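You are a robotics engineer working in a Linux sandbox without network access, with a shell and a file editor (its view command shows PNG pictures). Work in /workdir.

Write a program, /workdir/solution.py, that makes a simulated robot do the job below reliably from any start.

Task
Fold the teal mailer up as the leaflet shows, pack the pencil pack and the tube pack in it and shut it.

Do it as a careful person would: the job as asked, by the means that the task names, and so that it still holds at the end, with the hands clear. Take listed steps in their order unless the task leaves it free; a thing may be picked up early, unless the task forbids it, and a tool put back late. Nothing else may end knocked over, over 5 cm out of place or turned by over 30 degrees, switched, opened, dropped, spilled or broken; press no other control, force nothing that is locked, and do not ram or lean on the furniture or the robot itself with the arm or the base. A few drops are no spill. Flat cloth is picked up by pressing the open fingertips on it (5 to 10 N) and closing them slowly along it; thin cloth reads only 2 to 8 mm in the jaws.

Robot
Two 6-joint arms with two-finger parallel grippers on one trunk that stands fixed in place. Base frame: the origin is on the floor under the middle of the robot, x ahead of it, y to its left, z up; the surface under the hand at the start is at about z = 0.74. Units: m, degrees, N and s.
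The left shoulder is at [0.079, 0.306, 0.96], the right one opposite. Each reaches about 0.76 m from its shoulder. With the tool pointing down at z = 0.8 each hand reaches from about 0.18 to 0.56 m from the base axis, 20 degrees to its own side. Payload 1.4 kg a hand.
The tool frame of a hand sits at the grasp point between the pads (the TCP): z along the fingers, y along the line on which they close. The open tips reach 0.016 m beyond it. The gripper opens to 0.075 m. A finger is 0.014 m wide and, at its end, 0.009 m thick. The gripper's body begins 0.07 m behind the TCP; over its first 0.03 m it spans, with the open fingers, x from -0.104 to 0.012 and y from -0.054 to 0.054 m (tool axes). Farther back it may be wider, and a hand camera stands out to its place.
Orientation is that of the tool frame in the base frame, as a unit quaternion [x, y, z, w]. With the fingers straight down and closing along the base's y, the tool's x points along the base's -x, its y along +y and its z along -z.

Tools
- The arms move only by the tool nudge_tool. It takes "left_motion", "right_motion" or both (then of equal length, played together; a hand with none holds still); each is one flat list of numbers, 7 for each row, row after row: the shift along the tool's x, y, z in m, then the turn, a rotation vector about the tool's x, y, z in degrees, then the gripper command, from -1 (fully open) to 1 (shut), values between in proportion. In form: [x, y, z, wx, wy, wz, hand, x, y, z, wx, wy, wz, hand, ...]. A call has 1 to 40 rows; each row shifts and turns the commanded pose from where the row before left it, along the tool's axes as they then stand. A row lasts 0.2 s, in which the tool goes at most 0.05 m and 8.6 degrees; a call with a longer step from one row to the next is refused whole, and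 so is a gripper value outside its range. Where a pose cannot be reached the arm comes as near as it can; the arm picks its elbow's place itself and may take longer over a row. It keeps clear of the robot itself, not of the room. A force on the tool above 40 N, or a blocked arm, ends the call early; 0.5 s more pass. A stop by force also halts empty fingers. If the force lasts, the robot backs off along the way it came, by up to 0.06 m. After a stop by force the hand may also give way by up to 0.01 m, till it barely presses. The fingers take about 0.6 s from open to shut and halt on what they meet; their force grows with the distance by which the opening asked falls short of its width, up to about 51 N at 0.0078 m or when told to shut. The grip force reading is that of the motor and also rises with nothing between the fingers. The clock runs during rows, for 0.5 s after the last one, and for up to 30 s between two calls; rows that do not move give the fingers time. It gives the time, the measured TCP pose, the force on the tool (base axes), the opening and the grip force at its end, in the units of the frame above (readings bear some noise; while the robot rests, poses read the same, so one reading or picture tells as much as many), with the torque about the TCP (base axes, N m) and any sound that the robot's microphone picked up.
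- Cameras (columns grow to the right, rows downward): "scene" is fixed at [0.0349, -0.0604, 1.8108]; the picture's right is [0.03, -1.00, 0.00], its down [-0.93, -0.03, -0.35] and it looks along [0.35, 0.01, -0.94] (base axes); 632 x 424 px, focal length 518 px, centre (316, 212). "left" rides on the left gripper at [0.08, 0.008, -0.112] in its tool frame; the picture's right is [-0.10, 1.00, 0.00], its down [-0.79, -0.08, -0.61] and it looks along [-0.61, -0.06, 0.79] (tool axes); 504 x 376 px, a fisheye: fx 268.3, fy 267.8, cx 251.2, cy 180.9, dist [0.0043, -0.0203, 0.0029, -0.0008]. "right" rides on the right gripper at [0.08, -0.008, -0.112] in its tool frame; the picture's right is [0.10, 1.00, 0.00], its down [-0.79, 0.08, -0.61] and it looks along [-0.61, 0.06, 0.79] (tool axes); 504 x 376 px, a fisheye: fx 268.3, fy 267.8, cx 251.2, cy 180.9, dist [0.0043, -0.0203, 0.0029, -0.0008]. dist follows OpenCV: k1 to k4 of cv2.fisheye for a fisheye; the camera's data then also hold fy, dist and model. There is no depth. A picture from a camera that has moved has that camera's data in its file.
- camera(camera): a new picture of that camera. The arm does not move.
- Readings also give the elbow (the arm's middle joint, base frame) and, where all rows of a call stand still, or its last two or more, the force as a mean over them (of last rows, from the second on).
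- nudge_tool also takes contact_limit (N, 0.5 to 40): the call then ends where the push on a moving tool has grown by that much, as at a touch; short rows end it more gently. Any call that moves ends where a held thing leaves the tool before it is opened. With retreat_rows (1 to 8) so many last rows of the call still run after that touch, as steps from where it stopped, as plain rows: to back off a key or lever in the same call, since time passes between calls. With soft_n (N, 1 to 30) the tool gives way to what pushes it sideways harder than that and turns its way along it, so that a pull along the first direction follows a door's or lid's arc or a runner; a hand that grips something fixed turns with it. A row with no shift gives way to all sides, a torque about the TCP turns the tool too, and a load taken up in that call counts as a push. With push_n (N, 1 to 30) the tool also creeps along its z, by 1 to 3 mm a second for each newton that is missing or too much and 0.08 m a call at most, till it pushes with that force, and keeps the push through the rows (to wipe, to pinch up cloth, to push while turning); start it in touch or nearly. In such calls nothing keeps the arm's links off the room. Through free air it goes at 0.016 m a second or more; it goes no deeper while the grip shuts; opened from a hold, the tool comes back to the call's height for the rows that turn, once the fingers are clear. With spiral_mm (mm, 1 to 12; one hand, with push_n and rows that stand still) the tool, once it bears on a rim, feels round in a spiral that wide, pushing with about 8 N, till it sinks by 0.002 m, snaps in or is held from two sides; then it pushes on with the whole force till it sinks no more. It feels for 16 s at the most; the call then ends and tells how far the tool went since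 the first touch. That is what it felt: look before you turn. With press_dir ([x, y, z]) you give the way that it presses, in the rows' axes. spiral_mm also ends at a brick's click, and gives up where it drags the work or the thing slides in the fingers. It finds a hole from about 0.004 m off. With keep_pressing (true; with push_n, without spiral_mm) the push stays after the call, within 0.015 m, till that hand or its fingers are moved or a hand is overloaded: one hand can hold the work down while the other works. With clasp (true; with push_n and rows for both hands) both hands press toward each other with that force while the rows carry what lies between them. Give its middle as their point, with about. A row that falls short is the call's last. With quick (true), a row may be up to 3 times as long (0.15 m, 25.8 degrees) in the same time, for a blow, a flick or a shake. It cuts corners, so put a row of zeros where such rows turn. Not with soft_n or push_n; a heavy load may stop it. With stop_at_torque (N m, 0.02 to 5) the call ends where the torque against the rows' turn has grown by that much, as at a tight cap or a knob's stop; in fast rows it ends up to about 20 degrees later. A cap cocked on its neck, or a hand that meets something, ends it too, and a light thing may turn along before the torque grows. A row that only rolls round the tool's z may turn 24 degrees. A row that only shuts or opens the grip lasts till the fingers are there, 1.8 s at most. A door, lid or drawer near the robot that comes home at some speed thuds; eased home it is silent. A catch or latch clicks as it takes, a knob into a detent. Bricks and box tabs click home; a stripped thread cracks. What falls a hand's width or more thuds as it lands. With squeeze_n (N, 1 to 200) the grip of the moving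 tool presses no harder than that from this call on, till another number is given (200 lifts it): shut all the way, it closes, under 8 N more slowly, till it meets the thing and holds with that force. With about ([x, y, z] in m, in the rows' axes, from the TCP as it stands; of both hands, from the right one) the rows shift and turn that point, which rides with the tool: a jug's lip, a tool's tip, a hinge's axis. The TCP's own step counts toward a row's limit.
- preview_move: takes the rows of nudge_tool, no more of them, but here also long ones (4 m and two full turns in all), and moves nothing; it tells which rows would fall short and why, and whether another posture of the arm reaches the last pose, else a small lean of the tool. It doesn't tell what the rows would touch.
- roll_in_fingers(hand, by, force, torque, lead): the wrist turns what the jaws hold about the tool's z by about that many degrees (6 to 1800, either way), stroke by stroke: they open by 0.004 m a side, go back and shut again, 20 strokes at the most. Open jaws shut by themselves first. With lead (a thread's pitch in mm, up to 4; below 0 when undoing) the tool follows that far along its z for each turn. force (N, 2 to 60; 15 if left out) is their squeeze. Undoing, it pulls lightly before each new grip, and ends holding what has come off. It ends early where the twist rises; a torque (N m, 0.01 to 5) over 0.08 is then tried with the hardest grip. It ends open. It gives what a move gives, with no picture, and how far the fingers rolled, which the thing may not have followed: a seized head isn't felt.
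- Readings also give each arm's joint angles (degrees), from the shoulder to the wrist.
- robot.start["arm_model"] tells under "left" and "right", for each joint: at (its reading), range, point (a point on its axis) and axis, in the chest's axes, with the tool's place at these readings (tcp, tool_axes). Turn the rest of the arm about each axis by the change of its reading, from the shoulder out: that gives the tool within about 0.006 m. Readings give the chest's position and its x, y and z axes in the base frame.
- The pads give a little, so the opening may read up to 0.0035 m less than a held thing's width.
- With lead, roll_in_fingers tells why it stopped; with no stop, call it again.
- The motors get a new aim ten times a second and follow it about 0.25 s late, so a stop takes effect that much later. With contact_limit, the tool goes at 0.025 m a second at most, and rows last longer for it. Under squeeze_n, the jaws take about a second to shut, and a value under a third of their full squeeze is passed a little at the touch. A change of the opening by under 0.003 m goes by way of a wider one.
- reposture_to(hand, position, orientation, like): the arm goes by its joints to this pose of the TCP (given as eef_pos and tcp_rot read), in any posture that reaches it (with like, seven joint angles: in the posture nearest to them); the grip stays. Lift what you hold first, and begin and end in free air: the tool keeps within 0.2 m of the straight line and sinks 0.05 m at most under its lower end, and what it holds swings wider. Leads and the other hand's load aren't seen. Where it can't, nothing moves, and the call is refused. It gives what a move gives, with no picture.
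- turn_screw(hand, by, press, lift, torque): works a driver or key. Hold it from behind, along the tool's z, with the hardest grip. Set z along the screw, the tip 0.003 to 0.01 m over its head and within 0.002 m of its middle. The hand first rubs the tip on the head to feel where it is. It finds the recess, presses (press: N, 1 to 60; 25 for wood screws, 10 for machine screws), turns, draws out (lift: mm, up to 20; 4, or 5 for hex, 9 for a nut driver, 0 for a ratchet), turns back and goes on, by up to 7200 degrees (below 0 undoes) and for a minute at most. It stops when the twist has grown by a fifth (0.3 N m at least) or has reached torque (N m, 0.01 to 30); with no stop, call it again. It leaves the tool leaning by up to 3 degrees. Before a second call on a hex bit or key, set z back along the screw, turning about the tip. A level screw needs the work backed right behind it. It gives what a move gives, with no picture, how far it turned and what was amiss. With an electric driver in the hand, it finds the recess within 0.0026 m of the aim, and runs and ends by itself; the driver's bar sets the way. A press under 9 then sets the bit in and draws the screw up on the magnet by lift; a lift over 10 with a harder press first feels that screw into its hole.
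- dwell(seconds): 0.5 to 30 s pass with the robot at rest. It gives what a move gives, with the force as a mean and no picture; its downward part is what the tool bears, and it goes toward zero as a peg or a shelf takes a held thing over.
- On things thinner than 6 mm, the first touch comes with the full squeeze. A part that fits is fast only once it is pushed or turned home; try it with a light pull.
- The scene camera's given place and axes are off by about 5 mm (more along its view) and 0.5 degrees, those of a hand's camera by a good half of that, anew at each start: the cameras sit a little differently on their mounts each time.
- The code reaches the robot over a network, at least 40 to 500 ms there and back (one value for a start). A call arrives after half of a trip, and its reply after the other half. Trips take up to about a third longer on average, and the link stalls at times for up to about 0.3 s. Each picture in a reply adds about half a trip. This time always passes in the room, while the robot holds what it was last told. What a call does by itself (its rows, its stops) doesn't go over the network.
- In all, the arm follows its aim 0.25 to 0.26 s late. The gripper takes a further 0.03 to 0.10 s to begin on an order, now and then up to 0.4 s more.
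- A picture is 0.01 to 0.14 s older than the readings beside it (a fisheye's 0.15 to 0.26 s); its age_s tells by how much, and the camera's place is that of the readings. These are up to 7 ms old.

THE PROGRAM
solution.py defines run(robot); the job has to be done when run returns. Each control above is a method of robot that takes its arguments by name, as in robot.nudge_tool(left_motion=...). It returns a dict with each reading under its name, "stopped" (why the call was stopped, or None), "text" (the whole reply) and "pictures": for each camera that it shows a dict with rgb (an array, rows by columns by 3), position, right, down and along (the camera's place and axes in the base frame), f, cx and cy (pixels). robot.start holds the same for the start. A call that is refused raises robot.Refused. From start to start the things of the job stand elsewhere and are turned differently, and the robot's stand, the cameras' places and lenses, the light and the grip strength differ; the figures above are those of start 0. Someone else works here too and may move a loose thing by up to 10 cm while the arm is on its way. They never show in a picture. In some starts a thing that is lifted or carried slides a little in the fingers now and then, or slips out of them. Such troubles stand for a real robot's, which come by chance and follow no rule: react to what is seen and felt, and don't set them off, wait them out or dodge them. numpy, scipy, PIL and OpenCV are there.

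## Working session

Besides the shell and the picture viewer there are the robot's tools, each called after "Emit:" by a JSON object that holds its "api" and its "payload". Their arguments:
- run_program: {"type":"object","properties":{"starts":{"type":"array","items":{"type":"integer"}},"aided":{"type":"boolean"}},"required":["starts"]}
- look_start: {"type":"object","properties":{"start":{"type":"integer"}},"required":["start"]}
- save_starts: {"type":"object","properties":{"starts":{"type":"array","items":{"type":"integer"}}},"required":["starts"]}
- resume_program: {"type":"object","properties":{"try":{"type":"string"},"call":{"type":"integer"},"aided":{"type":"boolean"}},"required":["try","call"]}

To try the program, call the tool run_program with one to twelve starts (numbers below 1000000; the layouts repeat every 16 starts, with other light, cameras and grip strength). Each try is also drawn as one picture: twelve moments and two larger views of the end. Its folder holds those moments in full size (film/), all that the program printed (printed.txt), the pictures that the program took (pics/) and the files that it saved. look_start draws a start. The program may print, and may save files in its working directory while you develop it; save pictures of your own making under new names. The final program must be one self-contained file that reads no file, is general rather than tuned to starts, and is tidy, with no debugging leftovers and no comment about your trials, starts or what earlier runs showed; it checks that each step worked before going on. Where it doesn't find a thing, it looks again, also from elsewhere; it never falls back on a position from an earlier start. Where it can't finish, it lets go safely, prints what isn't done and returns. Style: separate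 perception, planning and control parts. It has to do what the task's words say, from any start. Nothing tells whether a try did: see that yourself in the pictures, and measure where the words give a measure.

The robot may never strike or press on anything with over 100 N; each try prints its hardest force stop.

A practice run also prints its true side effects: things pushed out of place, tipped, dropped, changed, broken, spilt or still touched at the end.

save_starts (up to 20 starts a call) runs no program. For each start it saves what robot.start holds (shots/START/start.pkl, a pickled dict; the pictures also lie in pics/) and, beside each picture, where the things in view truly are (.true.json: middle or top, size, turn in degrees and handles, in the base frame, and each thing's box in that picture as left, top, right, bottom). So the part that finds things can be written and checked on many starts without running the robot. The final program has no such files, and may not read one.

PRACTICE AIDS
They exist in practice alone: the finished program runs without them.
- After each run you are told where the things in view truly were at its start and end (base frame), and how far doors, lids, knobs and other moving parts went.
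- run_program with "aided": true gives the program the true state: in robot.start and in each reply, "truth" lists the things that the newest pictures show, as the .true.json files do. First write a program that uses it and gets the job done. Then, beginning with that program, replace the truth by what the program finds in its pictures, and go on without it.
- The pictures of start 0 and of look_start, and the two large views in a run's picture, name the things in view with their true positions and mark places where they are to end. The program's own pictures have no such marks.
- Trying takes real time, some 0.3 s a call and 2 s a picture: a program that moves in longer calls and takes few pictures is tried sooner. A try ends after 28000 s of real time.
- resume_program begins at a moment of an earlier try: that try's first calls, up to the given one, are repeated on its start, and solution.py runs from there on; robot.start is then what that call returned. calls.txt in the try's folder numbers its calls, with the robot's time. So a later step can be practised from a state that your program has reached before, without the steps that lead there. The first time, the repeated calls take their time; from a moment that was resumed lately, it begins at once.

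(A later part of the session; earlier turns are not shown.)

```bash
cd /workdir; for s in 43 47 45 34; do echo "== $s"; grep -B2 "force on the tool passed" runs/082_start$s/log.txt | grep -v "^SETBACK\|^--" | sed "s/{'stopped': 'stopped in \(row [0-9]*\).*/STOP \1/; s/pen\[.*tub\[[^]]*\]//" | cut -c1-200; done; echo; grep -h -B3 "SETBACK tip_up" runs/08[12]_start*/log.txt | sed "s/{'stopped': 'stopped in \(row [0-9]*\).*/STOP \1/" | grep -v "^SETBACK" | cut -c1-200
```

```text
== 43
60 tip_up:6<pinch t164/462 [388 -32 -180]  |R[36 184 2] e[1 2 -1] r[1 -0 -0] F[-0 0 2] w74.9 g0 
61 tip_up:8<pinch t165/463 [388 -32 -180]  |R[36 188 -2] e[1 4 -3] r[2 -0 0] F[2 -6 21] w74.3 g0 
62 tip_up:18<pinch t166/465 [388 -33 -180]  |R[39 186 2] e[4 2 1] r[1 -1 0] F[-1 0 0] w71.4 g0 STOP row 2
== 47
19 tip_up:6<pinch t68/319 [437 -29 108]  |R[-48 174 4] e[1 4 1] r[1 0 0] F[0 -1 4] w74.9 g0 
20 tip_up:8<pinch t69/321 [437 -29 108]  |R[-51 175 -1] e[-3 4 -2] r[1 2 0] F[5 -0 24] w73.9 g0 
21 tip_up:18<pinch t71/324 [437 -29 108]  |R[-49 177 3] e[-1 7 2] r[1 1 0] F[1 -0 1] w65.2 g0 STOP row 5
29 tip_up:6<pinch t84/348 [437 -29 108]  |R[-48 172 4] e[0 2 1] r[0 -0 -0] F[0 1 6] w74.8 g0 
30 tip_up:8<pinch t85/350 [437 -29 108]  |R[-51 173 -2] e[-3 3 -3] r[0 2 -0] F[6 0 22] w74.4 g0 
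31 tip_up:18<pinch t86/352 [437 -31 108]  |R[-49 175 2] e[-1 5 1] r[1 1 -0] F[1 1 0] w68.7 g0 STOP row 2
114 tip_up:6<pinch t272/729 [389 -29 -180]  |R[38 185 3] e[3 0 -0] r[0 -0 -0] F[-1 -1 3] w74.8 g0 
115 tip_up:8<pinch t274/731 [389 -29 -180]  |R[39 187 -2] e[4 2 -3] r[2 -0 0] F[2 -7 22] w73.9 g0 
116 tip_up:18<pinch t275/733 [388 -31 -180]  |R[40 185 2] e[5 0 1] r[1 -1 0] F[-0 -1 -1] w70.8 g0 STOP row 2
== 45
114 tip_up:6<pinch t290/633 [392 -32 -179]  |R[37 183 2] e[2 1 -1] r[0 -1 0] F[0 0 -0] w74.8 g0 
115 tip_up:8<pinch t292/635 [392 -32 -179]  |R[37 187 -2] e[2 4 -3] r[2 -1 -0] F[1 -4 22] w74.7 g0 
116 tip_up:18<pinch t292/637 [392 -33 -179]  |R[40 186 1] e[5 2 0] r[1 -1 -0] F[-0 -0 1] w71.9 g0 STOP row 2
124 tip_up:6<pinch t305/658 [392 -33 -179]  |R[36 183 2] e[1 1 -1] r[0 -0 -0] F[-1 2 3] w74.8 g0 
125 tip_up:8<pinch t307/660 [392 -33 -179]  |R[37 186 -1] e[2 4 -2] r[2 -0 -0] F[1 -5 23] w74.3 g0 
126 tip_up:18<pinch t308/662 [392 -34 -179]  |R[40 186 2] e[5 3 1] r[1 -1 -0] F[-1 -0 0] w71.1 g0 STOP row 2
134 tip_up:6<pinch t322/686 [392 -34 -179]  |R[37 183 2] e[2 1 -1] r[0 -0 0] F[-0 0 5] w74.8 g0 
135 tip_up:8<pinch t323/688 [392 -34 -179]  |R[37 186 -2] e[2 3 -3] r[2 -0 0] F[2 -5 24] w74.5 g0 
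136 tip_up:18<pinch t324/690 [391 -35 -179]  |R[40 185 2] e[5 2 1] r[1 -1 0] F[0 -1 0] w69.2 g0 STOP row 3
   171 LOOK right approach:8<clamp good n94 s0.81 a0.95 loc[-0 2 -0] dM[2 -0 -1]   2.8s
172 clamp:10<crease_back t411/860 [393 -40 -179]  |L[22 -33 -2] e[2 -11 -5] r[-3 -0 1] F[4 -3 21] w0.0 g46 |R[1 246 10] e[1 -0 0] r[-0 -0 0] F[-2 1 -0] w35.7 g0 
173 clamp:11<crease_back t412/863 [394 -40 -179] front=60 tuck=50 |L[23 -29 3] e[2 -7 0] r[-1 -1 1] F[-0 0 -0] w0.0 g0 |R[-1 229 26] e[-1 5 -4] r[-12 -0 0] F[-1 1 0] w1.9 g60 STOP row 4
== 34
82 tip_up:6<pinch t224/520 [384 38 0]  |L[-35 184 3] e[-0 0 -0] r[-0 0 -0] F[0 -1 4] w74.7 g0 
83 tip_up:8<pinch t225/523 [384 38 0]  |L[-36 186 -1] e[-1 2 -2] r[2 0 -1] F[1 -5 24] w74.0 g0 
84 tip_up:18<pinch t226/525 [384 39 0]  |L[-40 185 3] e[-5 1 2] r[1 1 -1] F[0 0 0] w68.6 g0 STOP row 3

74 tip_up:19<pinch t224/510 [311 -149 -102] tuck=33 |R[39 188 -5] e[4 -5 -4] r[-1 -1 0] F[0 6 17] w57.4 g9 
75 tip_up:20<pinch t229/520 [292 -145 -103] tuck=72 |R[39 179 -10] e[4 -9 -8] r[-2 -0 -0] F[2 1 14] w40.2 g8 
76 tip_up:23<pinch t231/523 [294 -145 -102] tuck=34 |R[36 207 20] e[1 22 21] r[5 1 -2] F[-1 0 0] w74.7 g0 STOP row 5
--
23 tip_up:19<pinch t80/353 [345 -155 -101] tuck=12 |R[36 188 -5] e[1 -5 -4] r[-1 -0 1] F[-1 5 14] w59.2 g9 
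24 tip_up:20<pinch t85/366 [338 -154 -102] tuck=6 |R[37 178 -11] e[2 -12 -9] r[-3 -0 1] F[-1 2 9] w36.8 g0 
25 tip_up:23<pinch t87/371 [340 -154 -102]  |R[34 206 22] e[-1 21 21] r[5 2 -1] F[-0 0 -1] w74.7 g0 STOP row 5
--
54 tip_up:19<pinch t166/543 [324 -148 -103] tuck=36 |R[38 181 -6] e[3 -7 -6] r[-1 -0 1] F[0 5 17] w58.8 g7 
55 tip_up:20<pinch t171/549 [299 -142 -104] tuck=70 |R[38 172 -10] e[3 -13 -9] r[-3 -1 -0] F[0 2 11] w40.4 g10 
56 tip_up:23<pinch t173/553 [299 -142 -104] tuck=35 |R[36 198 20] e[1 20 19] r[5 1 -2] F[0 1 0] w74.9 g0 STOP row 5
--
45 tip_up:19<pinch t132/399 [294 -106 -83] tuck=32 |R[37 190 -5] e[2 -6 -5] r[-2 -0 1] F[-0 4 16] w53.9 g9 
46 tip_up:20<pinch t137/410 [282 -100 -85] tuck=81 |R[40 183 -7] e[5 -7 -5] r[-1 -0 -1] F[0 2 11] w37.7 g8 
47 tip_up:23<pinch t139/415 [282 -98 -85] tuck=40 |R[40 207 22] e[5 19 20] r[6 1 -3] F[-0 1 -0] w75.1 g0 STOP row 5
--
81 tip_up:19<pinch t204/461 [490 -160 136] front=48 |R[63 -39 -1] e[3 10 -0] r[2 -0 -1] F[-0 -5 19] w42.2 g0 
82 tip_up:20<pinch t208/465 [490 -160 136] front=79 |R[63 -43 -1] e[3 -0 2] r[0 -0 1] F[1 -3 12] w43.5 g0 
83 tip_up:23<pinch t210/469 [491 -160 136] front=40 |R[60 -66 20] e[0 -24 23] r[-6 1 2] F[1 -0 -1] w75.0 g0 STOP row 5
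```

```bash
cd /workdir; wc -l src/*.py; ls dev runs | head -100
```

```text
   264 src/a_geometry.py
   175 src/b1_finding.py
   173 src/b2_planning.py
   287 src/b3_strokes.py
   214 src/b4_plans.py
   431 src/b_perception.py
   213 src/c_control.py
   517 src/d_skills.py
   229 src/e_job.py
  2503 total
dev:
__pycache__
armfit.py
build.py
cam.py
clear.py
ed.py
feas.py
flatfit.py
flex.py
harness.py
keys.py
kin.py
kin0.py
lab.py
lid.py
mk.sh
mont.py
mountfit.py
ops.py
ops2.py
ortho.py
probe_near.py
program.py
rig.py
rig2.py
rig3.py
seq.py
show.sh
t_carry.py
t_find.py
t_pack.py
t_pinch.py
t_plan.py
t_track.py
viz.py
x1.py

runs:
002_start4
003_start3
004_start3
005_start3
006_start3
007_start6
008_start1
008_start6
009_start6
010_start1
010_start6
011_start6
012_start6
013_start6
014_start6
015_start6
016_start6
017_start6
018_start6
019_start6
020_start6
021_start6
022_start6
023_start3
024_start3
025_start3
026_start3
027_start3
028_start3
029_start3
030_start3
031_start3
032_start3
033_start3
034_start6
035_start11
036_start6
037_start11
038_start11
039_start11
040_start11
041_start11
042_start11
043_start11
044_start11
045_start11
046_start11
047_start11
048_start11
049_start11
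050_start11
051_start11
052_start11
053_start11
054_start11
055_start11
056_start11
057_start11
058_start11
059_start11
060_start11
```

```bash
cd /workdir; cat src/e_job.py
```

```text
from d_skills import *
# ======================================================================================
# The job
# ======================================================================================


class Job:
    """The steps in their order. Each one looks at how things stand, so it can be begun again after a setback."""

    ATTEMPTS = 8

    def __init__(self, robot):
        self.rig = rig = Rig(robot)
        self.flaps, self.sides, self.packs, self.lid = Flaps(rig), Sides(rig), Packs(rig), Lid(rig)
        self.stations, self.standing, self.clicks, self.done = None, set(), 0, 0

    def steps(self):
        return [("find the things", self.find_things),
                ("stand the front wall", self.front_wall),
                ("stand the back wall", self.back_wall),
                ("fold the first side wall", lambda: self.side_wall(-self.stations.side)),
                ("fold the second side wall", lambda: self.side_wall(self.stations.side)),
                *((f"put the {pack.name} in", lambda pack=pack: self.put_in(pack)) for pack in PACKS),
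                ("shut the lid", self.shut)]

    def run(self):
        steps_ = self.steps()
        while self.done < len(steps_) and self.attempt(*steps_[self.done]):
            self.done += 1
        self.withdraw()
        if self.done < len(steps_):
            print("Not done: " + "; ".join(name for name, _ in steps_[self.done:]))

    def attempt(self, name, step):
        for attempt in range(self.ATTEMPTS):
            try:
                if attempt:
                    self.withdraw()
                    self.rig.belief.disturb(0.02, 8)
                    self.survey()
                step()
                return True
            except Exception as setback:
                print(f"Setback while trying to {name}: {setback}")
        return False

    def withdraw(self):
        """Let go of everything and bring both hands to their perches, as far as they can get there."""
        rig = self.rig
        for hand, arm in rig.arms.items():
            arm.way = Way(arm.pose, arm.way.opening)
            opening = min(arm.width + (0.05 if 6 * MM < arm.width < 30 * MM else 0.024), OPEN)
            for _ in range(2 * (arm.pose[2, 3] < TABLE + 0.21)):
                with contextlib.suppress(Setback):
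                    rig.let_go(hand, opening, 0.07, 0.02)
                    break
        for hand in HANDS * 2:
            with contextlib.suppress(Setback):
                rig.retire(hand)

    def survey(self):
        """Look at the mailer with the hands out of the way."""
        for spot in PERCHES:
            self.rig.retire(spot=spot)
            if any([self.rig.look(hand) for hand in HANDS]):
                return
        raise Setback("the mailer is not to be seen")

    def find_things(self):
        rig, belief = self.rig, self.rig.belief
        for spot in PERCHES:
            rig.retire(spot=spot)
            views = [rig.view(camera) for camera in ("scene", *HANDS)]
            found = sorted(((*locate_mailer(rig.sighting(view)), view) for view in views), key=lambda option: -option[1])
            if found[0][1] > 0.35:
                break
        belief.expect_place(found[0][0], 0.02, 5)
        rig.room.chart([rig.sighting(found[0][2])])
        views = [view for _, _, view in found if rig.learn(view)]
        need(views, "the mailer is not to be seen")
        rig.room.leaflet = np.zeros((0, 2))
        rig.room.chart([rig.sighting(view) for view in views])
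        for pack in PACKS:
            self.find(pack, views)

    def find(self, pack, views=()):
        """Where a pack lies: it is looked for where it was last, then from one perch after another."""
        rig, room = self.rig, self.rig.room
        if pack not in room.packs and pack in room.hints:
            self.packs.inspect(pack, room.hints.pop(pack))
        for spot in PERCHES:
            if pack in room.packs:
                break
            if not views:
                rig.retire(spot=spot)
                views = [rig.view(camera) for camera in ("scene", *HANDS)]
            P, quality = max((find_pack(rig.sighting(view), pack, room) for view in views), key=lambda option: option[1])
            if quality > pack.clear:
                room.packs[pack] = P
            elif quality > pack.faint:
                self.packs.inspect(pack, P)
            views = ()
        if pack not in room.packs:
            room.empty.pop(pack, None)
            raise Setback(f"the {pack.name} is not to be seen")
        return room.packs[pack]

    def park(self, pack, area):
        rig = self.rig

        def plan(P):
            places, points = parking_places(pack, P, area, rig.room), np.vstack([rig.belief.points(), rig.room.points(pack)])
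            return plan_transfer(pack, P, places, points, 0.07) or plan_transfer(pack, P, places, points, 0.07, True)

        self.packs.set_aside(pack, self.find(pack), plan)

    def clear_the_way(self, hop):
        """Set aside the packs that the mailer would run into."""
        area = working_area(self.rig.M, hop.path, self.stations, self.rig.room)
        for pack in PACKS:
            if distance_to(area, pack, self.find(pack)) < 0.02:
                self.park(pack, area)

    def bring(self, station, shift=0.035, degrees=9):
        """Carry the mailer to a station, with its front wall up far enough to be taken from above."""
        rig = self.rig
        for _ in range(6):
            if self.stations and rig.belief.angle("front") >= Handle.STANDING:
                distance, angle = apart(rig.M, getattr(self.stations, station))
                if distance < shift and angle < degrees:
                    return
            choices = [self.stations] if self.stations else [Stations(rig.room, side) for side in (1, -1)]
            goals = [getattr(stations, station) for stations in choices]
            hop, goal = Porter(rig.belief, rig.room).plan(rig.M, goals)
            self.stations = next(stations for stations, option in zip(choices, goals) if option is goal)
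            if station == "front":
                self.clear_the_way(hop)
            rig.retire(OTHER[(hop.pinch or hop.handle).hand])
            self.flaps.hop(hop)
        raise Setback("the mailer does not get to its working place")

    def front_wall(self):
        if self.rig.belief.angle("front") < 64:
            self.bring("front")
            self.rig.retire(HAND_AT[-self.stations.side])
            self.flaps.crease_front(self.stations)
            need(self.rig.look(HAND_AT[-self.stations.side]) or self.rig.look("scene"), "the mailer is not to be seen")
        need(self.rig.belief.angle("front") >= 64, "the front wall does not stay up")

    def back_wall(self):
        if self.rig.belief.angle("back") < 74:
            self.bring("back")
            self.flaps.crease_back(self.stations.side)
            self.survey()
        need(self.rig.belief.angle("back") >= 74, "the back wall does not stay up")

    def side_wall(self, side):
        """Turn the ears in, roll the side flap over them, and press it till it clicks home."""
        rig, sides, last = self.rig, self.sides, -side in self.standing
        if rig.belief.angle("outer" + TAG[side]) < 80:
            self.bring("sides", 0.06, 15)
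            rig.retire(HAND_AT[side])
            sides.hold_wall(-side) if last else sides.hold_front(-side, 58, 9, 25)
            sides.pin(-side, self.stations.sides, 10)
            if rig.belief.angle("outer" + TAG[side]) < 25:
                sides.turn_ears(side)
            if not last:
                sides.stand_back_wall(side)
            self.clicks = rig.clicks
            sides.roll_wall(side, last)
        for attempt in range(3):
            need(sides.stands(side), "the side wall has sprung open")
            if attempt and rig.clicks > self.clicks:
                break
            sides.press_ridge(side)
        self.standing.add(side)
        if not last and rig.arms[HAND_AT[-side]].way.opening < 10 * MM:
            rig.let_go(HAND_AT[-side])

    def put_in(self, pack):
        """Bring a pack to its berth, and again if it lies in the way of the lid's flaps."""
        rig, room = self.rig, self.rig.room
        for attempt in range(4):
            if pack not in room.packed and in_mailer(inverse(rig.M) @ self.find(pack)):
                room.packed[pack] = inverse(rig.M) @ room.packs.pop(pack)
            inside = pack in room.packed
            if inside and (berthed(pack, room.packed[pack]) or attempt > 1):
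                return
            P, opening = (rig.M @ room.packed[pack], pack.size[1] + 0.016) if inside else (room.packs[pack], 0.07)

            def plan(P):
                return plan_transfer(pack, P, [rig.M @ pose(pack.berth)], np.vstack([rig.belief.points(), room.leaflet_points()]), opening)

            if plan(P):
                room.packed.pop(pack, None)
                self.packs.stow(pack, P, plan, opening)
            elif inside:
                return
            else:
                self.park(pack, rig.belief.points()[:, :2])
        need(pack in room.packed, f"the {pack.name} cannot be brought into the mailer")

    def shut(self):
        rig, lid = self.rig, self.lid
        if rig.belief.angle("lid") < 65:
            rig.retire("right")
            self.sides.hold_front(-1, 38, 22, 20)
            self.sides.pin(-1, self.stations.lid, 8)
            lid.stand()
            rig.let_go("left")
            lid.turn_wing(LEFT_WING)
            rig.let_go("right", 0.024, 0.11)
            lid.turn_wing(RIGHT_WING)
            lid.leave_wing(RIGHT_WING)
            lid.lower()
        for _ in range(5):
            if not lid.is_shut():
                need(rig.belief.angle("lid") >= 65, "the lid has sprung open")
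                rig.go("right", lid_top(rig.M, -32, 115))
                lid.press_down(rig.M)
            elif lid.squared:
                return
            else:
                lid.square()
        raise Setback("the lid does not stay shut")


def run(robot):
    Job(robot).run()
```

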